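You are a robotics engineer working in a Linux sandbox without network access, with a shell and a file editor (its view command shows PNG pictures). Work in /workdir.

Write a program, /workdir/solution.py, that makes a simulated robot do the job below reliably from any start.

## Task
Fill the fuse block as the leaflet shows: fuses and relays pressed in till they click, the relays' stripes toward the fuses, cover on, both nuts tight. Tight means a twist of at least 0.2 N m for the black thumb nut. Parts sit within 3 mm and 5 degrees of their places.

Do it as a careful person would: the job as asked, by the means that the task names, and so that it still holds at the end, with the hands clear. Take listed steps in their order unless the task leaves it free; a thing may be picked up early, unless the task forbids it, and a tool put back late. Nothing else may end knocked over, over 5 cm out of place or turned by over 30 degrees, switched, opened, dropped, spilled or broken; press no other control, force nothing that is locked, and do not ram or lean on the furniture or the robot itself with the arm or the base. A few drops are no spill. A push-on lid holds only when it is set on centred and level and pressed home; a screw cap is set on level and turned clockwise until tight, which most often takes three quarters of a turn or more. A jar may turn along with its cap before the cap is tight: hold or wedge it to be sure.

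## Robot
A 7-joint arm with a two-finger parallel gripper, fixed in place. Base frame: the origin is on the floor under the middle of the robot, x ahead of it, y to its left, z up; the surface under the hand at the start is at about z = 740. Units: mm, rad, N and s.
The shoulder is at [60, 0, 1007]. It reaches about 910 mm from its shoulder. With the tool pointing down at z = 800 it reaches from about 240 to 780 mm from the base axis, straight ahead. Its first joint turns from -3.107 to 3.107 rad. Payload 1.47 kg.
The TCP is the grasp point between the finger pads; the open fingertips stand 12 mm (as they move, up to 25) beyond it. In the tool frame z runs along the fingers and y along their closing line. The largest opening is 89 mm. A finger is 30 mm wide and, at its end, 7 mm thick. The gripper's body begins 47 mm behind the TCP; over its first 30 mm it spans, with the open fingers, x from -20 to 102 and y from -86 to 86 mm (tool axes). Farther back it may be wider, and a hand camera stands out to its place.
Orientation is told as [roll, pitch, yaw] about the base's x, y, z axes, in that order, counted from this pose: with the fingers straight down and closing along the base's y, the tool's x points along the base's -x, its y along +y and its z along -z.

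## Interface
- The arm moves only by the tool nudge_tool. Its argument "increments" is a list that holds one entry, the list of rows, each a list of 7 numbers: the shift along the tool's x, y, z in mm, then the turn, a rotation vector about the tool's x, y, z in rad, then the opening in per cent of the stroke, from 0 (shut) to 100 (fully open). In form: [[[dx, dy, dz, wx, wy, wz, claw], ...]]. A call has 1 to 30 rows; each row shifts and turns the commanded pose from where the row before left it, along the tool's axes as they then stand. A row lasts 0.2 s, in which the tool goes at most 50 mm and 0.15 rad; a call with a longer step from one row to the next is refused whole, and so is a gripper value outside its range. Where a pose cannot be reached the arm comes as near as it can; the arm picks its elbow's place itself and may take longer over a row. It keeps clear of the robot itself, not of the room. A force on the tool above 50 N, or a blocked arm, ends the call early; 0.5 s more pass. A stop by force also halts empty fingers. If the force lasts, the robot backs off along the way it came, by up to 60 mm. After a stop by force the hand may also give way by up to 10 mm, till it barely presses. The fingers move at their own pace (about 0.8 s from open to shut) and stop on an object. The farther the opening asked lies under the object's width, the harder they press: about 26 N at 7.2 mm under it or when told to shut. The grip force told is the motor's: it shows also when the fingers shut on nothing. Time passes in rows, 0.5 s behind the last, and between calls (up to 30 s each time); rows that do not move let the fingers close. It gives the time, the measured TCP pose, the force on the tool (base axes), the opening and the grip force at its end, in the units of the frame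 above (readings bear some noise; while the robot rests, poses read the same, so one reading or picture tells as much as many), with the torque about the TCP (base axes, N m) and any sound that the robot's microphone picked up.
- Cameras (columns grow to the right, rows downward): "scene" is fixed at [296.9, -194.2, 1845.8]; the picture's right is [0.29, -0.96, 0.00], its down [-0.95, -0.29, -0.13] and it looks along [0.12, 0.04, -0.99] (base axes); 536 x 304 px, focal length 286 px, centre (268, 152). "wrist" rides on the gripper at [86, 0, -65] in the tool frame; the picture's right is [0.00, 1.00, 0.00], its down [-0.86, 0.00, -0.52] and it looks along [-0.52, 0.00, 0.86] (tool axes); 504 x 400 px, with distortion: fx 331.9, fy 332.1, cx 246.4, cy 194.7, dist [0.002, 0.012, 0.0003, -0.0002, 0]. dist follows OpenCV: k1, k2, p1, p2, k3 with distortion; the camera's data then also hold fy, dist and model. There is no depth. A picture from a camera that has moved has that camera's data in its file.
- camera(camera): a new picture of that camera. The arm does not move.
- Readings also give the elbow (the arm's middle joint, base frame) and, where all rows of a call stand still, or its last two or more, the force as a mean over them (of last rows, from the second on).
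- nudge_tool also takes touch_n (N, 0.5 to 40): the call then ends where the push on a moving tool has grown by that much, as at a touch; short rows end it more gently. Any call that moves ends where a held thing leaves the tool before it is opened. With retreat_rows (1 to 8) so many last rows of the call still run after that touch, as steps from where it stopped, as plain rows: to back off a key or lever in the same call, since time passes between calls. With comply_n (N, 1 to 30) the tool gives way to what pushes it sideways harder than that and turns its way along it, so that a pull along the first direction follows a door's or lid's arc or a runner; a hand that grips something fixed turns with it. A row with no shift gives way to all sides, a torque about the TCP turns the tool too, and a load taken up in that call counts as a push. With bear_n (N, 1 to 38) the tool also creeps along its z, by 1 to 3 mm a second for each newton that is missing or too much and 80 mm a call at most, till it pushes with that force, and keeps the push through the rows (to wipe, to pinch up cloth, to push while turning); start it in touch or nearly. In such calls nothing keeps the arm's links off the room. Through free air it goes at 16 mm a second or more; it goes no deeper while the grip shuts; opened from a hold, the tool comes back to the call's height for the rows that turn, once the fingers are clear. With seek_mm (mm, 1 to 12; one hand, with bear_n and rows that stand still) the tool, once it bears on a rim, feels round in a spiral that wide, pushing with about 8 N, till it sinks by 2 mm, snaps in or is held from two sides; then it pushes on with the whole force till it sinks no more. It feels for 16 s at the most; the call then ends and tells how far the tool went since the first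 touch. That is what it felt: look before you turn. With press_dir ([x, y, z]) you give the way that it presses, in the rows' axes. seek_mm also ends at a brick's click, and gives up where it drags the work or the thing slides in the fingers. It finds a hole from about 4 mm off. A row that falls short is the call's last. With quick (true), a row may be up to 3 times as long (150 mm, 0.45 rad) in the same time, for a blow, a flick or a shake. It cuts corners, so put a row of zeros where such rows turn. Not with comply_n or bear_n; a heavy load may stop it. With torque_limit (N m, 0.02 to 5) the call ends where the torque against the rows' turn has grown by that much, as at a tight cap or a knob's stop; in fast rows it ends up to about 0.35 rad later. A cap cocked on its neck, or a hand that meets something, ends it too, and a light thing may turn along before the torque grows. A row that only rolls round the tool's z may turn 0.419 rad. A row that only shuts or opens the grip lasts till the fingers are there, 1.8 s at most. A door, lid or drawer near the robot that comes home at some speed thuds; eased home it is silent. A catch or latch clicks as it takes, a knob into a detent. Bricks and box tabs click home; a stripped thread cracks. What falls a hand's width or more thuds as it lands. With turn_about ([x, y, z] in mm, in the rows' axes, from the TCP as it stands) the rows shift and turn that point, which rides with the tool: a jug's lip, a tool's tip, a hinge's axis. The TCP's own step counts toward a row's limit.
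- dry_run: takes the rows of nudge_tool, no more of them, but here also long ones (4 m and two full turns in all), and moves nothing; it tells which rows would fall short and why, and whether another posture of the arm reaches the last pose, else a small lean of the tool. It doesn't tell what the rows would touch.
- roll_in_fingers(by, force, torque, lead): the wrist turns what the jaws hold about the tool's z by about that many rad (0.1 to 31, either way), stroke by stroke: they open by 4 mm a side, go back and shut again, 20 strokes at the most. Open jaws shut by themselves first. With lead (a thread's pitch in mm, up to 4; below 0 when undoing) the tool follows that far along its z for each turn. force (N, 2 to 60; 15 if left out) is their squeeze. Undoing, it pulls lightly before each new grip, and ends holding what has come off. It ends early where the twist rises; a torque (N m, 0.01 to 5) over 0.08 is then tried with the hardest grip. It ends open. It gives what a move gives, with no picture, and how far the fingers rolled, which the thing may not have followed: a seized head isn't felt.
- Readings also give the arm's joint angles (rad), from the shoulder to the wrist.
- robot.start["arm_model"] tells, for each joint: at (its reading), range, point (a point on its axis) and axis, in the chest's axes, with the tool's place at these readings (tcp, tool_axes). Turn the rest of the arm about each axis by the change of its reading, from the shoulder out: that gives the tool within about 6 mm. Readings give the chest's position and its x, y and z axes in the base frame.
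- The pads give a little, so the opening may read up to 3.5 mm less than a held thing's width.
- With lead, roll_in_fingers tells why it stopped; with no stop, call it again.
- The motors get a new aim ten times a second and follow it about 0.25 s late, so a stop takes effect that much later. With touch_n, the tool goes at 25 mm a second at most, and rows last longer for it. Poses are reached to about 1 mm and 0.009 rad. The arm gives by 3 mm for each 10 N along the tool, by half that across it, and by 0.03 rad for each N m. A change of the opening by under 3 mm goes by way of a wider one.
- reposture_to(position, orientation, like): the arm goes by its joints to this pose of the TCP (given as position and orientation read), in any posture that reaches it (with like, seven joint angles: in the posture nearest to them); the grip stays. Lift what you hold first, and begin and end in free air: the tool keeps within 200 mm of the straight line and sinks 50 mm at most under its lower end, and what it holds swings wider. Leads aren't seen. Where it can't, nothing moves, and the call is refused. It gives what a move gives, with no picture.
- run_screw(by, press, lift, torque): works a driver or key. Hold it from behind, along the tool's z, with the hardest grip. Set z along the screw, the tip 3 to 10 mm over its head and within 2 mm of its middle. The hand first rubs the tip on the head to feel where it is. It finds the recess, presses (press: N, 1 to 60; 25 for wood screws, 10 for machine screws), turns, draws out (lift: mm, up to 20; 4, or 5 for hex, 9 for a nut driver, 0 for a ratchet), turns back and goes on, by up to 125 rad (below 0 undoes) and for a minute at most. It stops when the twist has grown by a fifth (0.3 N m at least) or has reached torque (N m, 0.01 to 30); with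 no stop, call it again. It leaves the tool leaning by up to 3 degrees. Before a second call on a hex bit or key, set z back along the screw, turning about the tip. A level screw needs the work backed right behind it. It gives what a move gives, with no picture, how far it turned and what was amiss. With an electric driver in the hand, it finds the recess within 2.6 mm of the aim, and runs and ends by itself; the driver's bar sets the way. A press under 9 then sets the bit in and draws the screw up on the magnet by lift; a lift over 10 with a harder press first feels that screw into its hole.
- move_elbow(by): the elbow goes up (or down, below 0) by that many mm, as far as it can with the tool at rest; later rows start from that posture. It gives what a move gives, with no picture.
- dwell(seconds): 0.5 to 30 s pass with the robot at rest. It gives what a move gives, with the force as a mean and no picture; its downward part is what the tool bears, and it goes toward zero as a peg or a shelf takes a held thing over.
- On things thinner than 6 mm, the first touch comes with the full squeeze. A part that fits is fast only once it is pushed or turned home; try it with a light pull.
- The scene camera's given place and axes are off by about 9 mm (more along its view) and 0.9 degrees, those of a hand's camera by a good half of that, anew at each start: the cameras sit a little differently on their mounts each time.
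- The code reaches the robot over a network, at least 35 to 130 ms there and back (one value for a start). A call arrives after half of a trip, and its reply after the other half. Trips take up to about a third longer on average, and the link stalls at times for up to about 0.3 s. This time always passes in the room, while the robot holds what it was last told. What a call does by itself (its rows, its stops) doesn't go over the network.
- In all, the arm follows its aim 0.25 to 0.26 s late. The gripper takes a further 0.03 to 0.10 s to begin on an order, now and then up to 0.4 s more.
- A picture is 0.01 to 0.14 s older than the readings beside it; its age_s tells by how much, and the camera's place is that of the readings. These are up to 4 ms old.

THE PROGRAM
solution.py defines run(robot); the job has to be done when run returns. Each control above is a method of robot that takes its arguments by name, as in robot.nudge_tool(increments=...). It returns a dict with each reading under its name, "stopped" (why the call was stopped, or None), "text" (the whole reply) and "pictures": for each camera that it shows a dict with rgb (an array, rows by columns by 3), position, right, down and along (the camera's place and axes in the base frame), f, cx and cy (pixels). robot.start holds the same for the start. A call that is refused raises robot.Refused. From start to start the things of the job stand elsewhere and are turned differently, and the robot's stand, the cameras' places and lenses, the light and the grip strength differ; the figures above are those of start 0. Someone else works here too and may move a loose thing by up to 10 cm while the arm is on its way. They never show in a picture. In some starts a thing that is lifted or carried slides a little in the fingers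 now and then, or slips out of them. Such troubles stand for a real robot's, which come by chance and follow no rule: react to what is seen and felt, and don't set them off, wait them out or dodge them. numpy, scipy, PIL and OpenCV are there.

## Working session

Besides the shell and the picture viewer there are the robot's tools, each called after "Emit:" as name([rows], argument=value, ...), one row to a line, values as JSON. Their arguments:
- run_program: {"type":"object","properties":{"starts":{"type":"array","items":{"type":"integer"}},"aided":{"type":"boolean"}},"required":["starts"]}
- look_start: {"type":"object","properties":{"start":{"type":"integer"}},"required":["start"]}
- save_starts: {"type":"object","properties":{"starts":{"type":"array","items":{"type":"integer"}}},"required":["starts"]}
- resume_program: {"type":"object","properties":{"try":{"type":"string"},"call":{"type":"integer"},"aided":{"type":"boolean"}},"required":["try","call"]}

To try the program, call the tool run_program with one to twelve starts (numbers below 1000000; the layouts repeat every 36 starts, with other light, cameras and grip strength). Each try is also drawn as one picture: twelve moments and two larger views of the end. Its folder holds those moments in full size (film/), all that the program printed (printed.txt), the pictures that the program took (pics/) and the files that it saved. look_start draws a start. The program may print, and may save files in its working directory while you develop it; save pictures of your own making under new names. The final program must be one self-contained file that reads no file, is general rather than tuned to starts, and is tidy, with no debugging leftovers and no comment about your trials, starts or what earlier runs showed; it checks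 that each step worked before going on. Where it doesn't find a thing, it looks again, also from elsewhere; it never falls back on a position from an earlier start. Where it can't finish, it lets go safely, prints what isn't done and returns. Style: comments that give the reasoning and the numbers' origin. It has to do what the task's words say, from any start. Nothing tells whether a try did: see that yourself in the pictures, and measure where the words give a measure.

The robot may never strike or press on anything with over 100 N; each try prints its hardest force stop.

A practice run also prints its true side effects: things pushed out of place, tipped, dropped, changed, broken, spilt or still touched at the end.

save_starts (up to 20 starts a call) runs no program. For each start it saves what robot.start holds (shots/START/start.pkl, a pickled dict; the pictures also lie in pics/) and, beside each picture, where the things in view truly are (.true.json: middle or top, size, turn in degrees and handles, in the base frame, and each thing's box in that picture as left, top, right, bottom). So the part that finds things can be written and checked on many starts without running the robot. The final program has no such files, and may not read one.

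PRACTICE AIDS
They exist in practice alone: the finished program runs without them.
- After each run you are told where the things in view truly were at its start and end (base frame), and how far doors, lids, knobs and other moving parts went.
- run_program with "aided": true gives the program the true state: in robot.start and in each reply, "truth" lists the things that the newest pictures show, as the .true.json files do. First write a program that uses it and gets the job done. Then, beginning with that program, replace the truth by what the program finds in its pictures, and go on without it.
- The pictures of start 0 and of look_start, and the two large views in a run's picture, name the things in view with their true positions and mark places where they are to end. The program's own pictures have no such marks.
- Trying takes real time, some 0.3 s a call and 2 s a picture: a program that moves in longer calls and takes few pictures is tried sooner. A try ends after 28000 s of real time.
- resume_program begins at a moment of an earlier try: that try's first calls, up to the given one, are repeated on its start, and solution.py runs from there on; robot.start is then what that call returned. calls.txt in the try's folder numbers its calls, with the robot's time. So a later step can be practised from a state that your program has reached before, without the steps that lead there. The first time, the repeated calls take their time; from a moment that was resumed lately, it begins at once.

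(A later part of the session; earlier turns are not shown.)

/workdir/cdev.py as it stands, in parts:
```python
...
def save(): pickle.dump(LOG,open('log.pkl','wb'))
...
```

Emit:
run_program(starts=[205,206,207,208,209,210,211,212,213,214,215,216])

```text
start 205: the program ran to its end; ended at 1977 s after 1267 calls; force stops 0; side effects: none; picture: runs/039_start205/film.png
truly, at the start (base frame, mm): clear cover middle [705.0, 365.0, 763.0], turned 73.0 degrees; black relay middle [666.0, -228.0, 760.0], turned 69.0 degrees; blue relay middle [667.0, -3.0, 760.0], turned -171.0 degrees; black relay middle [380.0, -309.0, 760.0], turned 171.0 degrees; white relay middle [667.0, -131.0, 760.0], turned -98.0 degrees; green blade fuse middle [387.0, 105.0, 744.0], turned -39.0 degrees; yellow blade fuse middle [464.0, 60.0, 744.0], turned -133.0 degrees; red blade fuse middle [444.0, -172.0, 744.0], turned 3.0 degrees; orange blade fuse middle [381.0, -40.0, 744.0], turned -74.0 degrees; blue blade fuse middle [403.0, -246.0, 744.0], turned 144.0 degrees; yellow blade fuse middle [367.0, -186.0, 744.0], turned -163.0 degrees; orange blade fuse middle [449.0, -116.0, 744.0], turned 31.0 degrees; green blade fuse middle [723.0, -338.0, 744.0], turned -1.0 degrees; black thumb nut middle [637.0, 195.0, 747.0], turned -11.0 degrees; black thumb nut middle [334.0, 316.0, 747.0], turned -159.0 degrees
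truly, at the end (base frame, mm): clear cover middle [570.0, 29.0, 805.0], turned 90.0 degrees; black relay middle [597.0, 93.0, 782.0], turned -90.0 degrees; blue relay middle [597.0, 51.0, 782.0], turned -90.0 degrees; black relay middle [597.0, 9.0, 782.0], turned -90.0 degrees; white relay middle [597.0, -33.0, 782.0], turned -90.0 degrees; green blade fuse middle [543.0, 100.0, 778.0], turned 90.0 degrees; yellow blade fuse middle [544.0, 80.0, 778.0], turned 90.0 degrees; red blade fuse middle [543.0, 60.0, 778.0], turned 90.0 degrees; orange blade fuse middle [544.0, -20.0, 778.0], turned 90.0 degrees; blue blade fuse middle [543.0, 20.0, 779.0], turned 90.0 degrees; yellow blade fuse middle [544.0, 0.0, 778.0], turned 90.0 degrees; orange blade fuse middle [544.0, 40.0, 778.0], turned 90.0 degrees; green blade fuse middle [543.0, -40.0, 779.0], turned 90.0 degrees; black thumb nut middle [570.0, 126.0, 817.0], turned -76.0 degrees; black thumb nut middle [570.0, -66.0, 817.0], turned 116.0 degrees
fuse F4: the fingers missed the orange fuse
All parts clicked, the cover is on and both nuts are tight.

start 206: the program ran to its end; ended at 2096 s after 1397 calls; force stops 0; side effects: none; picture: runs/039_start206/film.png
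truly, at the start (base frame, mm): clear cover middle [716.0, 264.0, 763.0], turned -126.0 degrees; black relay middle [771.0, -84.0, 760.0], turned 66.0 degrees; blue relay middle [680.0, -579.0, 760.0], turned 173.0 degrees; black relay middle [505.0, -362.0, 760.0], turned 82.0 degrees; white relay middle [786.0, -142.0, 760.0], turned -34.0 degrees; green blade fuse middle [529.0, -445.0, 744.0], turned -174.0 degrees; yellow blade fuse middle [436.0, -135.0, 744.0], turned -130.0 degrees; red blade fuse middle [527.0, -187.0, 744.0], turned -82.0 degrees; orange blade fuse middle [789.0, -230.0, 744.0], turned 53.0 degrees; blue blade fuse middle [573.0, -123.0, 744.0], turned -66.0 degrees; yellow blade fuse middle [615.0, -250.0, 752.0], turned 119.0 degrees; orange blade fuse middle [561.0, -456.0, 747.0], turned -65.0 degrees; green blade fuse middle [493.0, -254.0, 744.0], turned -168.0 degrees; black thumb nut middle [566.0, 30.0, 747.0], turned 45.0 degrees; black thumb nut middle [509.0, -124.0, 747.0], turned -46.0 degrees
truly, at the end (base frame, mm): clear cover middle [671.0, -120.0, 805.0], turned -90.0 degrees; black relay middle [697.0, -57.0, 782.0], turned -90.0 degrees; blue relay middle [697.0, -99.0, 782.0], turned -90.0 degrees; black relay middle [697.0, -141.0, 782.0], turned -90.0 degrees; white relay middle [697.0, -183.0, 782.0], turned -90.0 degrees; green blade fuse middle [644.0, -190.0, 778.0], turned -90.0 degrees; yellow blade fuse middle [643.0, -150.0, 779.0], turned -90.0 degrees; red blade fuse middle [643.0, -90.0, 779.0], turned -90.0 degrees; orange blade fuse middle [644.0, -110.0, 778.0], turned -90.0 degrees; blue blade fuse middle [644.0, -130.0, 778.0], turned -90.0 degrees; yellow blade fuse middle [643.0, -70.0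, 779.0], turned -90.0 degrees; orange blade fuse middle [643.0, -170.0, 779.0], turned 90.0 degrees; green blade fuse middle [643.0, -50.0, 779.0], turned -90.0 degrees; black thumb nut middle [670.0, -216.0, 817.0], turned 18.0 degrees; black thumb nut middle [670.0, -24.0, 817.0], turned -62.0 degrees
the cover: it slipped out of the fingers
the cover: it slipped out of the fingers
the cover: the grey cover is no longer where it was
All parts clicked, the cover is on and both nuts are tight.

start 207: the program ran to its end; ended at 1896 s after 1163 calls; force stops 0; side effects: none; picture: runs/039_start207/film.png
truly, at the start (base frame, mm): clear cover middle [583.0, 411.0, 763.0], turned 97.0 degrees; black relay middle [325.0, -208.0, 760.0], turned -82.0 degrees; blue relay middle [438.0, -140.0, 760.0], turned -19.0 degrees; black relay middle [697.0, 2.0, 760.0], turned 75.0 degrees; white relay middle [458.0, 140.0, 760.0], turned -103.0 degrees; green blade fuse middle [686.0, -184.0, 744.0], turned 72.0 degrees; yellow blade fuse middle [430.0, -345.0, 744.0], turned -118.0 degrees; red blade fuse middle [450.0, 10.0, 744.0], turned 22.0 degrees; orange blade fuse middle [709.0, -323.0, 744.0], turned -52.0 degrees; blue blade fuse middle [681.0, -116.0, 744.0], turned 19.0 degrees; yellow blade fuse middle [693.0, -256.0, 744.0], turned -138.0 degrees; orange blade fuse middle [622.0, -384.0, 744.0], turned -45.0 degrees; green blade fuse middle [558.0, -444.0, 744.0], turned 151.0 degrees; black thumb nut middle [661.0, 61.0, 747.0], turned 131.0 degrees; black thumb nut middle [408.0, 252.0, 747.0], turned -25.0 degrees
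truly, at the end (base frame, mm): clear cover middle [570.0, 30.0, 805.0], turned 90.0 degrees; black relay middle [597.0, 9.0, 782.0], turned -90.0 degrees; blue relay middle [597.0, 51.0, 782.0], turned -90.0 degrees; black relay middle [597.0, 93.0, 782.0], turned -90.0 degrees; white relay middle [597.0, -33.0, 782.0], turned -90.0 degrees; green blade fuse middle [543.0, 100.0, 779.0], turned 90.0 degrees; yellow blade fuse middle [543.0, 0.0, 779.0], turned 90.0 degrees; red blade fuse middle [543.0, 60.0, 779.0], turned 90.0 degrees; orange blade fuse middle [544.0, 40.0, 778.0], turned 90.0 degrees; blue blade fuse middle [544.0, 20.0, 778.0], turned 90.0 degrees; yellow blade fuse middle [544.0, 80.0, 778.0], turned 90.0 degrees; orange blade fuse middle [544.0, -20.0, 778.0], turned 90.0 degrees; green blade fuse middle [544.0, -40.0, 778.0], turned 90.0 degrees; black thumb nut middle [570.0, 126.0, 817.0], turned 75.0 degrees; black thumb nut middle [570.0, -66.0, 817.0], turned -88.0 degrees
All parts clicked, the cover is on and both nuts are tight.

start 208: the program ran to its end; ended at 1821 s after 1164 calls; force stops 0; side effects: none; picture: runs/039_start208/film.png
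truly, at the start (base frame, mm): clear cover middle [560.0, 531.0, 763.0], turned -19.0 degrees; black relay middle [354.0, -42.0, 760.0], turned 174.0 degrees; blue relay middle [680.0, 183.0, 760.0], turned -116.0 degrees; black relay middle [679.0, -177.0, 760.0], turned -122.0 degrees; white relay middle [607.0, -182.0, 760.0], turned -125.0 degrees; green blade fuse middle [378.0, 244.0, 744.0], turned 165.0 degrees; yellow blade fuse middle [434.0, 109.0, 744.0], turned -176.0 degrees; red blade fuse middle [643.0, 24.0, 744.0], turned -50.0 degrees; orange blade fuse middle [617.0, 100.0, 752.0], turned 85.0 degrees; blue blade fuse middle [462.0, -63.0, 744.0], turned -165.0 degrees; yellow blade fuse middle [407.0, -126.0, 744.0], turned -107.0 degrees; orange blade fuse middle [358.0, 49.0, 744.0], turned 53.0 degrees; green blade fuse middle [397.0, 152.0, 744.0], turned 93.0 degrees; black thumb nut middle [483.0, 210.0, 747.0], turned -44.0 degrees; black thumb nut middle [403.0, 324.0, 747.0], turned -166.0 degrees
truly, at the end (base frame, mm): clear cover middle [570.0, 230.0, 805.0], turned -90.0 degrees; black relay middle [597.0, 293.0, 782.0], turned -90.0 degrees; blue relay middle [597.0, 251.0, 782.0], turned -90.0 degrees; black relay middle [597.0, 209.0, 782.0], turned -90.0 degrees; white relay middle [597.0, 167.0, 782.0], turned -90.0 degrees; green blade fuse middle [544.0, 160.0, 778.0], turned -90.0 degrees; yellow blade fuse middle [544.0, 280.0, 778.0], turned 90.0 degrees; red blade fuse middle [543.0, 260.0, 778.0], turned -90.0 degrees; orange blade fuse middle [543.0, 240.0, 779.0], turned 90.0 degrees; blue blade fuse middle [544.0, 220.0, 778.0], turned -90.0 degrees; yellow blade fuse middle [543.0, 200.0, 779.0], turned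 -90.0 degrees; orange blade fuse middle [544.0, 180.0, 778.0], turned -90.0 degrees; green blade fuse middle [544.0, 300.0, 779.0], turned -90.0 degrees; black thumb nut middle [570.0, 326.0, 817.0], turned -28.0 degrees; black thumb nut middle [570.0, 134.0, 817.0], turned 133.0 degrees
relay K2: the blue relay slipped in the fingers
All parts clicked, the cover is on and both nuts are tight.

start 209: the program ran to its end; ended at 2114 s after 1376 calls; force stops 0; side effects: none; picture: runs/039_start209/film.png
truly, at the start (base frame, mm): clear cover middle [654.0, 404.0, 763.0], turned -89.0 degrees; black relay middle [483.0, -350.0, 760.0], turned -68.0 degrees; blue relay middle [713.0, -61.0, 760.0], turned 85.0 degrees; black relay middle [510.0, 8.0, 760.0], turned -43.0 degrees; white relay middle [550.0, -339.0, 760.0], turned -119.0 degrees; green blade fuse middle [437.0, 115.0, 744.0], turned 132.0 degrees; yellow blade fuse middle [749.0, -135.0, 744.0], turned -47.0 degrees; red blade fuse middle [791.0, -293.0, 744.0], turned 63.0 degrees; orange blade fuse middle [494.0, 89.0, 744.0], turned 36.0 degrees; blue blade fuse middle [409.0, -115.0, 744.0], turned 24.0 degrees; yellow blade fuse middle [768.0, -221.0, 744.0], turned 48.0 degrees; orange blade fuse middle [537.0, 89.0, 744.0], turned -9.0 degrees; green blade fuse middle [442.0, -46.0, 744.0], turned 67.0 degrees; black thumb nut middle [464.0, 197.0, 747.0], turned -30.0 degrees; black thumb nut middle [445.0, 260.0, 747.0], turned -67.0 degrees
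truly, at the end (base frame, mm): clear cover middle [620.0, 80.0, 805.0], turned -90.0 degrees; black relay middle [647.0, 59.0, 782.0], turned -90.0 degrees; blue relay middle [647.0, 101.0, 782.0], turned -90.0 degrees; black relay middle [647.0, 143.0, 782.0], turned -90.0 degrees; white relay middle [647.0, 17.0, 782.0], turned -90.0 degrees; green blade fuse middle [594.0, 150.0, 778.0], turned 90.0 degrees; yellow blade fuse middle [594.0, 130.0, 778.0], turned 90.0 degrees; red blade fuse middle [593.0, 110.0, 778.0], turned 90.0 degrees; orange blade fuse middle [594.0, 30.0, 778.0], turned 90.0 degrees; blue blade fuse middle [594.0, 70.0, 778.0], turned 90.0 degrees; yellow blade fuse middle [593.0, 50.0, 778.0], turned 90.0 degrees; orange blade fuse middle [594.0, 90.0, 778.0], turned 90.0 degrees; green blade fuse middle [593.0, 10.0, 779.0], turned 90.0 degrees; black thumb nut middle [620.0, 176.0, 817.0], turned -73.0 degrees; black thumb nut middle [620.0, -16.0, 817.0], turned -135.0 degrees
relay K2: the blue relay is no longer where it was
relay K3: it slipped out of the fingers
All parts clicked, the cover is on and both nuts are tight.

start 210: the program ran to its end; ended at 2013 s after 1222 calls; force stops 0; side effects: none; picture: runs/039_start210/film.png
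truly, at the start (base frame, mm): clear cover middle [574.0, 97.0, 763.0], turned 164.0 degrees; black relay middle [728.0, -525.0, 760.0], turned 124.0 degrees; blue relay middle [586.0, -367.0, 762.0], turned 90.0 degrees; black relay middle [687.0, -459.0, 760.0], turned -151.0 degrees; white relay middle [701.0, -307.0, 760.0], turned 2.0 degrees; green blade fuse middle [426.0, -269.0, 744.0], turned 177.0 degrees; yellow blade fuse middle [541.0, -650.0, 744.0], turned -111.0 degrees; red blade fuse middle [338.0, -473.0, 744.0], turned 130.0 degrees; orange blade fuse middle [411.0, -413.0, 744.0], turned 15.0 degrees; blue blade fuse middle [318.0, -430.0, 744.0], turned -145.0 degrees; yellow blade fuse middle [687.0, -254.0, 744.0], turned 37.0 degrees; orange blade fuse middle [447.0, -593.0, 744.0], turned 168.0 degrees; green blade fuse middle [460.0, -354.0, 744.0], turned -176.0 degrees; black thumb nut middle [483.0, -28.0, 747.0], turned 82.0 degrees; black thumb nut middle [363.0, 91.0, 747.0], turned 51.0 degrees
truly, at the end (base frame, mm): clear cover middle [569.0, -221.0, 805.0], turned 90.0 degrees; black relay middle [597.0, -241.0, 782.0], turned -90.0 degrees; blue relay middle [597.0, -199.0, 783.0], turned -90.0 degrees; black relay middle [597.0, -157.0, 782.0], turned -90.0 degrees; white relay middle [597.0, -283.0, 782.0], turned -90.0 degrees; green blade fuse middle [543.0, -150.0, 778.0], turned -90.0 degrees; yellow blade fuse middle [543.0, -250.0, 778.0], turned -90.0 degrees; red blade fuse middle [543.0, -190.0, 779.0], turned 90.0 degrees; orange blade fuse middle [544.0, -210.0, 778.0], turned -90.0 degrees; blue blade fuse middle [544.0, -230.0, 778.0], turned -90.0 degrees; yellow blade fuse middle [543.0, -170.0, 778.0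], turned -90.0 degrees; orange blade fuse middle [543.0, -270.0, 778.0], turned -90.0 degrees; green blade fuse middle [543.0, -290.0, 779.0], turned -90.0 degrees; black thumb nut middle [570.0, -124.0, 817.0], turned 51.0 degrees; black thumb nut middle [570.0, -316.0, 817.0], turned -42.0 degrees
relay K2: the fingers do not get down far enough
All parts clicked, the cover is on and both nuts are tight.

start 211: the program ran to its end; ended at 1961 s after 1254 calls; force stops 0; side effects: none; picture: runs/039_start211/film.png
truly, at the start (base frame, mm): clear cover middle [529.0, 495.0, 763.0], turned 92.0 degrees; black relay middle [676.0, 159.0, 760.0], turned -138.0 degrees; blue relay middle [713.0, -292.0, 760.0], turned -49.0 degrees; black relay middle [379.0, -80.0, 760.0], turned -168.0 degrees; white relay middle [614.0, -18.0, 760.0], turned 79.0 degrees; green blade fuse middle [464.0, 45.0, 744.0], turned 63.0 degrees; yellow blade fuse middle [479.0, 130.0, 744.0], turned -131.0 degrees; red blade fuse middle [693.0, -50.0, 744.0], turned 125.0 degrees; orange blade fuse middle [411.0, 113.0, 744.0], turned 170.0 degrees; blue blade fuse middle [728.0, -170.0, 744.0], turned -75.0 degrees; yellow blade fuse middle [361.0, -19.0, 744.0], turned 26.0 degrees; orange blade fuse middle [369.0, -137.0, 744.0], turned -152.0 degrees; green blade fuse middle [440.0, -25.0, 744.0], turned -167.0 degrees; black thumb nut middle [468.0, 286.0, 747.0], turned -26.0 degrees; black thumb nut middle [552.0, 320.0, 747.0], turned 4.0 degrees
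truly, at the end (base frame, mm): clear cover middle [571.0, 130.0, 805.0], turned 90.0 degrees; black relay middle [597.0, 193.0, 782.0], turned -90.0 degrees; blue relay middle [597.0, 151.0, 782.0], turned -90.0 degrees; black relay middle [597.0, 109.0, 782.0], turned -90.0 degrees; white relay middle [597.0, 67.0, 782.0], turned -90.0 degrees; green blade fuse middle [544.0, 200.0, 778.0], turned 90.0 degrees; yellow blade fuse middle [543.0, 180.0, 779.0], turned -90.0 degrees; red blade fuse middle [544.0, 160.0, 778.0], turned 90.0 degrees; orange blade fuse middle [544.0, 140.0, 778.0], turned -90.0 degrees; blue blade fuse middle [544.0, 120.0, 778.0], turned 90.0 degrees; yellow blade fuse middle [544.0, 100.0, 778.0], turned 90.0 degrees; orange blade fuse middle [544.0, 80.0, 778.0], turned -90.0 degrees; green blade fuse middle [543.0, 60.0, 779.0], turned 90.0 degrees; black thumb nut middle [570.0, 226.0, 817.0], turned -31.0 degrees; black thumb nut middle [570.0, 34.0, 817.0], turned -80.0 degrees
fuse F2: the fingers missed the yellow fuse
All parts clicked, the cover is on and both nuts are tight.

start 212: the program ran to its end; ended at 1869 s after 1165 calls; force stops 0; side effects: none; picture: runs/039_start212/film.png
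truly, at the start (base frame, mm): clear cover middle [626.0, 318.0, 763.0], turned 16.0 degrees; black relay middle [368.0, -301.0, 760.0], turned 166.0 degrees; blue relay middle [571.0, -514.0, 760.0], turned 127.0 degrees; black relay middle [469.0, -501.0, 760.0], turned -130.0 degrees; white relay middle [363.0, -157.0, 760.0], turned 168.0 degrees; green blade fuse middle [379.0, -81.0, 744.0], turned -61.0 degrees; yellow blade fuse middle [652.0, -216.0, 744.0], turned -114.0 degrees; red blade fuse middle [739.0, -433.0, 744.0], turned -11.0 degrees; orange blade fuse middle [633.0, -379.0, 744.0], turned 75.0 degrees; blue blade fuse middle [352.0, -386.0, 744.0], turned 147.0 degrees; yellow blade fuse middle [460.0, -163.0, 744.0], turned -86.0 degrees; orange blade fuse middle [655.0, -501.0, 744.0], turned 16.0 degrees; green blade fuse middle [386.0, -241.0, 744.0], turned -95.0 degrees; black thumb nut middle [413.0, -1.0, 747.0], turned -115.0 degrees; black thumb nut middle [415.0, 187.0, 747.0], turned -121.0 degrees
truly, at the end (base frame, mm): clear cover middle [570.0, -69.0, 805.0], turned -90.0 degrees; black relay middle [597.0, -7.0, 782.0], turned -90.0 degrees; blue relay middle [597.0, -49.0, 782.0], turned -90.0 degrees; black relay middle [597.0, -91.0, 782.0], turned -90.0 degrees; white relay middle [597.0, -133.0, 782.0], turned -90.0 degrees; green blade fuse middle [543.0, 0.0, 779.0], turned 90.0 degrees; yellow blade fuse middle [544.0, -100.0, 778.0], turned 90.0 degrees; red blade fuse middle [544.0, -40.0, 778.0], turned 90.0 degrees; orange blade fuse middle [543.0, -60.0, 778.0], turned 90.0 degrees; blue blade fuse middle [544.0, -80.0, 778.0], turned 90.0 degrees; yellow blade fuse middle [544.0, -20.0, 778.0], turned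 90.0 degrees; orange blade fuse middle [543.0, -120.0, 779.0], turned 90.0 degrees; green blade fuse middle [544.0, -140.0, 778.0], turned 90.0 degrees; black thumb nut middle [570.0, 26.0, 817.0], turned -142.0 degrees; black thumb nut middle [570.0, -166.0, 817.0], turned -172.0 degrees
All parts clicked, the cover is on and both nuts are tight.

start 213: the program ran to its end; ended at 2222 s after 1358 calls; force stops 0; side effects: none; picture: runs/039_start213/film.png
truly, at the start (base frame, mm): clear cover middle [642.0, 371.0, 763.0], turned 72.0 degrees; black relay middle [417.0, -371.0, 760.0], turned -135.0 degrees; blue relay middle [457.0, -86.0, 760.0], turned 74.0 degrees; black relay middle [637.0, -286.0, 760.0], turned 50.0 degrees; white relay middle [481.0, -363.0, 760.0], turned 14.0 degrees; green blade fuse middle [476.0, 62.0, 744.0], turned 65.0 degrees; yellow blade fuse middle [698.0, -12.0, 744.0], turned -131.0 degrees; red blade fuse middle [362.0, -211.0, 744.0], turned -57.0 degrees; orange blade fuse middle [435.0, -432.0, 744.0], turned 115.0 degrees; blue blade fuse middle [698.0, -250.0, 744.0], turned 104.0 degrees; yellow blade fuse middle [690.0, 124.0, 744.0], turned 136.0 degrees; orange blade fuse middle [678.0, -72.0, 744.0], turned 82.0 degrees; green blade fuse middle [582.0, -368.0, 744.0], turned -124.0 degrees; black thumb nut middle [441.0, -29.0, 747.0], turned -164.0 degrees; black thumb nut middle [468.0, 183.0, 747.0], turned -122.0 degrees
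truly, at the end (base frame, mm): clear cover middle [570.0, 31.0, 805.0], turned 90.0 degrees; black relay middle [597.0, 9.0, 782.0], turned -90.0 degrees; blue relay middle [597.0, 51.0, 782.0], turned -90.0 degrees; black relay middle [597.0, 93.0, 782.0], turned -90.0 degrees; white relay middle [597.0, -33.0, 782.0], turned -90.0 degrees; green blade fuse middle [543.0, 100.0, 778.0], turned 90.0 degrees; yellow blade fuse middle [544.0, 80.0, 778.0], turned 90.0 degrees; red blade fuse middle [544.0, 60.0, 778.0], turned 90.0 degrees; orange blade fuse middle [543.0, -20.0, 778.0], turned 90.0 degrees; blue blade fuse middle [544.0, 20.0, 778.0], turned 90.0 degrees; yellow blade fuse middle [544.0, 0.0, 778.0], turned 90.0 degrees; orange blade fuse middle [543.0, 40.0, 779.0], turned 90.0 degrees; green blade fuse middle [544.0, -40.0, 778.0], turned 90.0 degrees; black thumb nut middle [570.0, 126.0, 817.0], turned 162.0 degrees; black thumb nut middle [570.0, -66.0, 817.0], turned -165.0 degrees
All parts clicked, the cover is on and both nuts are tight.

start 214: the program ran to its end; ended at 2055 s after 1235 calls; force stops 0; side effects: none; picture: runs/039_start214/film.png
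truly, at the start (base frame, mm): clear cover middle [584.0, 463.0, 763.0], turned -140.0 degrees; black relay middle [436.0, 80.0, 760.0], turned 126.0 degrees; blue relay middle [725.0, 27.0, 760.0], turned 27.0 degrees; black relay middle [572.0, 52.0, 768.0], turned -178.0 degrees; white relay middle [743.0, 77.0, 760.0], turned -5.0 degrees; green blade fuse middle [481.0, 225.0, 744.0], turned -65.0 degrees; yellow blade fuse middle [365.0, -36.0, 744.0], turned 11.0 degrees; red blade fuse middle [549.0, -254.0, 744.0], turned -98.0 degrees; orange blade fuse middle [519.0, -15.0, 744.0], turned -39.0 degrees; blue blade fuse middle [656.0, -269.0, 744.0], turned -101.0 degrees; yellow blade fuse middle [638.0, -221.0, 744.0], turned -135.0 degrees; orange blade fuse middle [742.0, -102.0, 744.0], turned -144.0 degrees; green blade fuse middle [463.0, -4.0, 744.0], turned 122.0 degrees; black thumb nut middle [742.0, 170.0, 747.0], turned -160.0 degrees; black thumb nut middle [494.0, 137.0, 747.0], turned 17.0 degrees
truly, at the end (base frame, mm): clear cover middle [620.0, 179.0, 805.0], turned -90.0 degrees; black relay middle [647.0, 159.0, 782.0], turned -90.0 degrees; blue relay middle [647.0, 201.0, 782.0], turned -90.0 degrees; black relay middle [647.0, 243.0, 782.0], turned -90.0 degrees; white relay middle [647.0, 117.0, 782.0], turned -90.0 degrees; green blade fuse middle [593.0, 250.0, 778.0], turned 90.0 degrees; yellow blade fuse middle [594.0, 230.0, 778.0], turned 90.0 degrees; red blade fuse middle [594.0, 210.0, 778.0], turned 90.0 degrees; orange blade fuse middle [594.0, 190.0, 778.0], turned 90.0 degrees; blue blade fuse middle [593.0, 170.0, 779.0], turned 90.0 degrees; yellow blade fuse middle [594.0, 150.0, 778.0], turned 90.0 degrees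; orange blade fuse middle [594.0, 130.0, 778.0], turned 90.0 degrees; green blade fuse middle [593.0, 110.0, 779.0], turned 90.0 degrees; black thumb nut middle [620.0, 276.0, 817.0], turned 76.0 degrees; black thumb nut middle [620.0, 84.0, 817.0], turned -36.0 degrees
fuse F1: the fingers missed the green fuse
All parts clicked, the cover is on and both nuts are tight.

start 215: the program ran to its end; ended at 2049 s after 1290 calls; force stops 0; side effects: none; picture: runs/039_start215/film.png
truly, at the start (base frame, mm): clear cover middle [648.0, 174.0, 763.0], turned -95.0 degrees; black relay middle [684.0, -36.0, 760.0], turned -41.0 degrees; blue relay middle [710.0, -524.0, 760.0], turned 75.0 degrees; black relay middle [584.0, -548.0, 760.0], turned -104.0 degrees; white relay middle [655.0, -360.0, 754.0], turned -138.0 degrees; green blade fuse middle [697.0, -94.0, 744.0], turned -75.0 degrees; yellow blade fuse middle [453.0, -141.0, 744.0], turned -75.0 degrees; red blade fuse middle [665.0, -256.0, 744.0], turned -159.0 degrees; orange blade fuse middle [512.0, -242.0, 753.0], turned 1.0 degrees; blue blade fuse middle [696.0, -329.0, 744.0], turned 160.0 degrees; yellow blade fuse middle [788.0, -419.0, 744.0], turned -164.0 degrees; orange blade fuse middle [394.0, -316.0, 744.0], turned 15.0 degrees; green blade fuse middle [309.0, -352.0, 744.0], turned -70.0 degrees; black thumb nut middle [409.0, 254.0, 747.0], turned -95.0 degrees; black thumb nut middle [497.0, 111.0, 747.0], turned 39.0 degrees; leaflet middle [834.0, -105.0, 873.0], turned -89.0 degrees
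truly, at the end (base frame, mm): clear cover middle [570.0, -119.0, 805.0], turned 90.0 degrees; black relay middle [597.0, -57.0, 782.0], turned -90.0 degrees; blue relay middle [597.0, -99.0, 782.0], turned -90.0 degrees; black relay middle [597.0, -141.0, 782.0], turned -90.0 degrees; white relay middle [597.0, -183.0, 782.0], turned -90.0 degrees; green blade fuse middle [543.0, -50.0, 779.0], turned 90.0 degrees; yellow blade fuse middle [544.0, -70.0, 778.0], turned 90.0 degrees; red blade fuse middle [544.0, -90.0, 778.0], turned 90.0 degrees; orange blade fuse middle [543.0, -110.0, 779.0], turned 90.0 degrees; blue blade fuse middle [544.0, -130.0, 778.0], turned 90.0 degrees; yellow blade fuse middle [544.0, -150.0, 778.0], turned 90.0 degrees; orange blade fuse middle [543.0, -170.0, 778.0], turned 90.0 degrees; green blade fuse middle [543.0, -190.0, 778.0], turned 90.0 degrees; black thumb nut middle [570.0, -216.0, 817.0], turned 149.0 degrees; black thumb nut middle [570.0, -24.0, 817.0], turned 3.0 degrees
All parts clicked, the cover is on and both nuts are tight.

start 216: the program ran to its end; ended at 2049 s after 1306 calls; force stops 0; side effects: none; picture: runs/039_start216/film.png
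truly, at the start (base frame, mm): clear cover middle [622.0, 191.0, 763.0], turned -58.0 degrees; black relay middle [367.0, -161.0, 760.0], turned -112.0 degrees; blue relay middle [440.0, -515.0, 754.0], turned -49.0 degrees; black relay middle [421.0, -327.0, 754.0], turned -92.0 degrees; white relay middle [374.0, -296.0, 760.0], turned 109.0 degrees; green blade fuse middle [673.0, -154.0, 744.0], turned 65.0 degrees; yellow blade fuse middle [350.0, -357.0, 744.0], turned 171.0 degrees; red blade fuse middle [717.0, -352.0, 744.0], turned -82.0 degrees; orange blade fuse middle [735.0, -297.0, 744.0], turned 24.0 degrees; blue blade fuse middle [471.0, -268.0, 744.0], turned 32.0 degrees; yellow blade fuse middle [673.0, -454.0, 744.0], turned 86.0 degrees; orange blade fuse middle [496.0, -172.0, 749.0], turned 0.0 degrees; green blade fuse middle [661.0, -228.0, 744.0], turned 147.0 degrees; black thumb nut middle [402.0, -81.0, 747.0], turned -126.0 degrees; black thumb nut middle [397.0, 77.0, 747.0], turned -104.0 degrees
truly, at the end (base frame, mm): clear cover middle [570.0, -121.0, 805.0], turned -90.0 degrees; black relay middle [597.0, -57.0, 782.0], turned -90.0 degrees; blue relay middle [597.0, -99.0, 782.0], turned -90.0 degrees; black relay middle [597.0, -141.0, 782.0], turned -90.0 degrees; white relay middle [597.0, -183.0, 782.0], turned -90.0 degrees; green blade fuse middle [544.0, -50.0, 778.0], turned -90.0 degrees; yellow blade fuse middle [543.0, -70.0, 778.0], turned -90.0 degrees; red blade fuse middle [543.0, -90.0, 779.0], turned 90.0 degrees; orange blade fuse middle [543.0, -170.0, 779.0], turned 90.0 degrees; blue blade fuse middle [543.0, -130.0, 779.0], turned 90.0 degrees; yellow blade fuse middle [544.0, -150.0, 778.0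], turned 90.0 degrees; orange blade fuse middle [544.0, -110.0, 778.0], turned 90.0 degrees; green blade fuse middle [544.0, -190.0, 778.0], turned 90.0 degrees; black thumb nut middle [570.0, -24.0, 817.0], turned -135.0 degrees; black thumb nut middle [570.0, -216.0, 817.0], turned 178.0 degrees
relay K3: it slipped out of the fingers
fuse F5: something is in the hand's way
All parts clicked, the cover is on and both nuts are tight.
```

```bash
cd /workdir && cmp core.py solution.py && ls runs/039_start206 && ls runs/039_start206/film && grep -n "roll_in" runs/039_start206/calls.txt | cut -c1-400 | head -12; tail -3 runs/039_start206/calls.txt | cut -c1-300; for d in runs/039_*; do echo "== $d"; cat $d/printed.txt; done
```

```text
calls.txt
film
film.png
pics
printed.txt
solution.py
00_0s.png
01_48s.png
02_122s.png
03_192s.png
04_300s.png
05_471s.png
06_716s.png
07_882s.png
08_1088s.png
09_1339s.png
10_1752s.png
11_2096s.png
1325:1325 1752.3 s roll_in_fingers
1329:1329 1799.1 s roll_in_fingers
1332:1332 1845.3 s roll_in_fingers
1335:1335 1866.5 s roll_in_fingers
1372:1372 1965.1 s roll_in_fingers
1375:1375 2011.2 s roll_in_fingers
1379:1379 2058.5 s roll_in_fingers
1383:1383 2080.5 s roll_in_fingers
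1394 2094.9 s reposture_to
1395 2095.9 s nudge_tool
1396 2095.9 s camera
== runs/039_start205
fuse F4: the fingers missed the orange fuse
All parts clicked, the cover is on and both nuts are tight.
== runs/039_start206
the cover: it slipped out of the fingers
the cover: it slipped out of the fingers
the cover: the grey cover is no longer where it was
All parts clicked, the cover is on and both nuts are tight.
== runs/039_start207
All parts clicked, the cover is on and both nuts are tight.
== runs/039_start208
relay K2: the blue relay slipped in the fingers
All parts clicked, the cover is on and both nuts are tight.
== runs/039_start209
relay K2: the blue relay is no longer where it was
relay K3: it slipped out of the fingers
All parts clicked, the cover is on and both nuts are tight.
== runs/039_start210
relay K2: the fingers do not get down far enough
All parts clicked, the cover is on and both nuts are tight.
== runs/039_start211
fuse F2: the fingers missed the yellow fuse
All parts clicked, the cover is on and both nuts are tight.
== runs/039_start212
All parts clicked, the cover is on and both nuts are tight.
== runs/039_start213
All parts clicked, the cover is on and both nuts are tight.
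== runs/039_start214
fuse F1: the fingers missed the green fuse
All parts clicked, the cover is on and both nuts are tight.
== runs/039_start215
All parts clicked, the cover is on and both nuts are tight.
== runs/039_start216
relay K3: it slipped out of the fingers
fuse F5: something is in the hand's way
All parts clicked, the cover is on and both nuts are tight.
```

View /workdir/runs/039_start206/film.png

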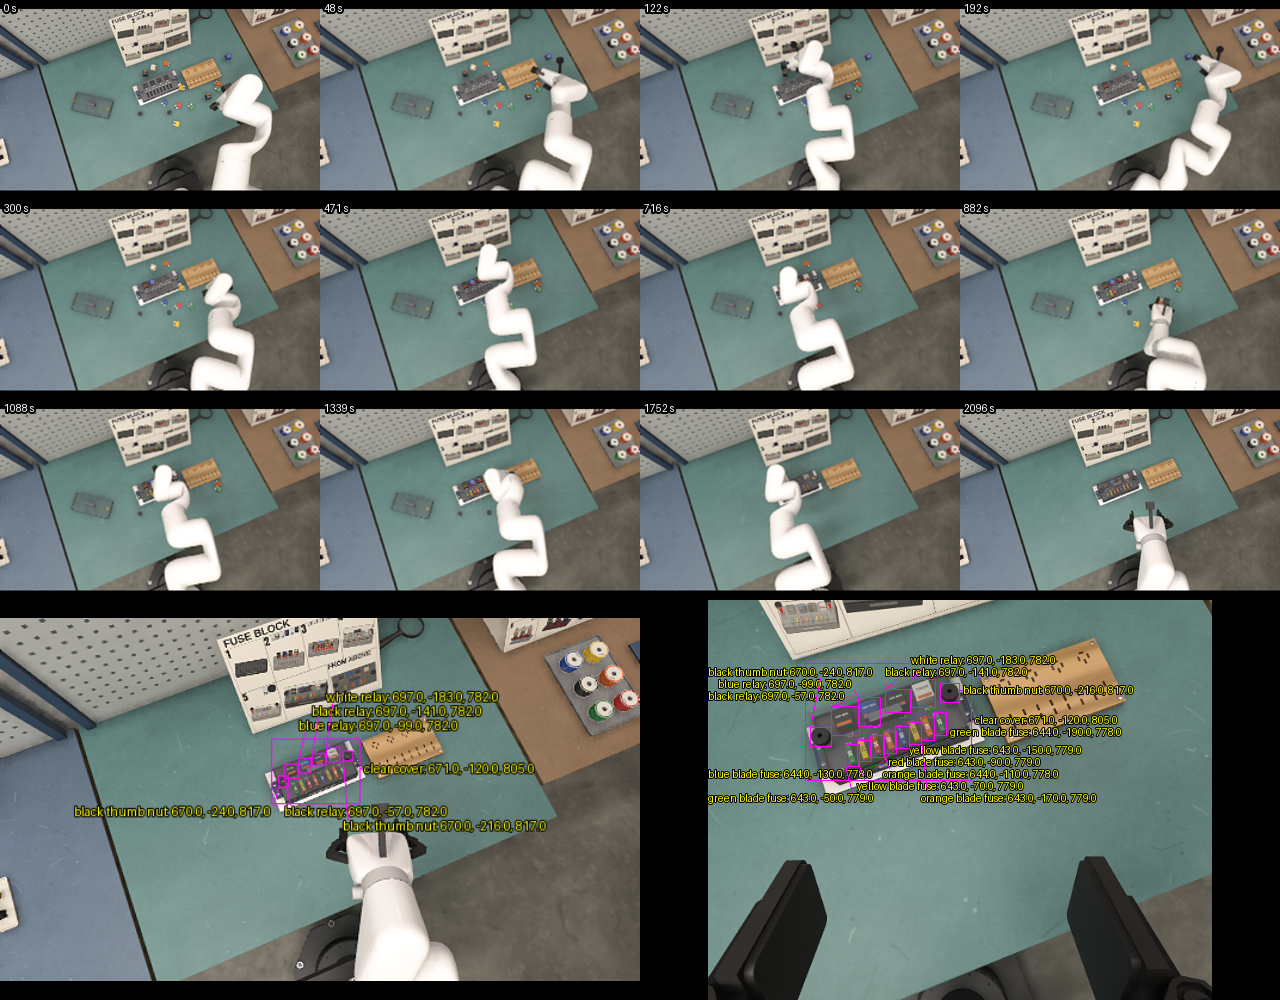

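```bash
cd /workdir; grep -h -i "twist" runs/038_*/trace.txt | cut -c1-260 | sed 's/^[0-9. ]*//' | head -8; echo; grep -h -i -o "stop[^|]*twist[^|]*" runs/03[678]_*/trace.txt | cut -c1-120 | sed 's/[0-9]\+\.[0-9]* rad/X rad/' | sort | uniq -c | sort -rn | head; ls runs/039_start206/pics | tail -4; ls runs/039_start206/pics | wc -l
```

```text
roll 0.506 the twist at the wrist rose to the torque asked for [0.7 0.6 0.9] 
roll 1.885 the twist at the wrist rose to the torque asked for [ 1.2  0.9 -0.1] 
roll 5.585 the twist at the wrist rose to the torque asked for [ 0.5 -1.7 -2.6] 
roll 2.845 the twist at the wrist rose to the torque asked for [ 0.4 -0.8 -1.9] 
roll 2.007 the twist at the wrist rose to the torque asked for [0.6 1.  0.7] 
roll 6.51 the twist at the wrist rose to the torque asked for [-0.2  0.9 -0.4] 
roll 6.58 the twist at the wrist rose to the torque asked for [-0.1 -1.2  1.3] 
roll 1.955 the twist at the wrist rose to the torque asked for [-0.8 -0.8 -0.5] 

984_wrist.json
984_wrist.png
992_wrist.json
992_wrist.png
360
```

```bash
cd /workdir
grep -h "^ *[0-9.]* *roll \|^roll " runs/03[678]_*/trace.txt | sed 's/.*roll [0-9.-]* //; s/\[.*//' | sort | uniq -c
python - <<'E'
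import glob,re
from PIL import Image, ImageDraw
tiles=[]
for d in sorted(glob.glob('runs/039_*')):
    f=max(glob.glob(d+'/pics/*_wrist.png'),key=lambda s:int(re.findall(r'(\d+)_wrist',s)[0]))
    im=Image.open(f).convert('RGB'); w,h=im.size
    im=im.crop((w//2-200,10,w//2+200,250)).resize((500,300),Image.LANCZOS)
    ImageDraw.Draw(im).text((4,4),d[-3:],fill='yellow'); tiles.append(im)
M=Image.new('RGB',(1500,1200))
for i,t in enumerate(tiles): M.paste(t,(i%3*500,i//3*300))
M.save('tmp/ends039.png')
E
```

```text
    215 None 
      1 it turns too hard, or the strokes slip, at about 0.32 N m 
     70 the twist at the wrist rose to the torque asked for 
```

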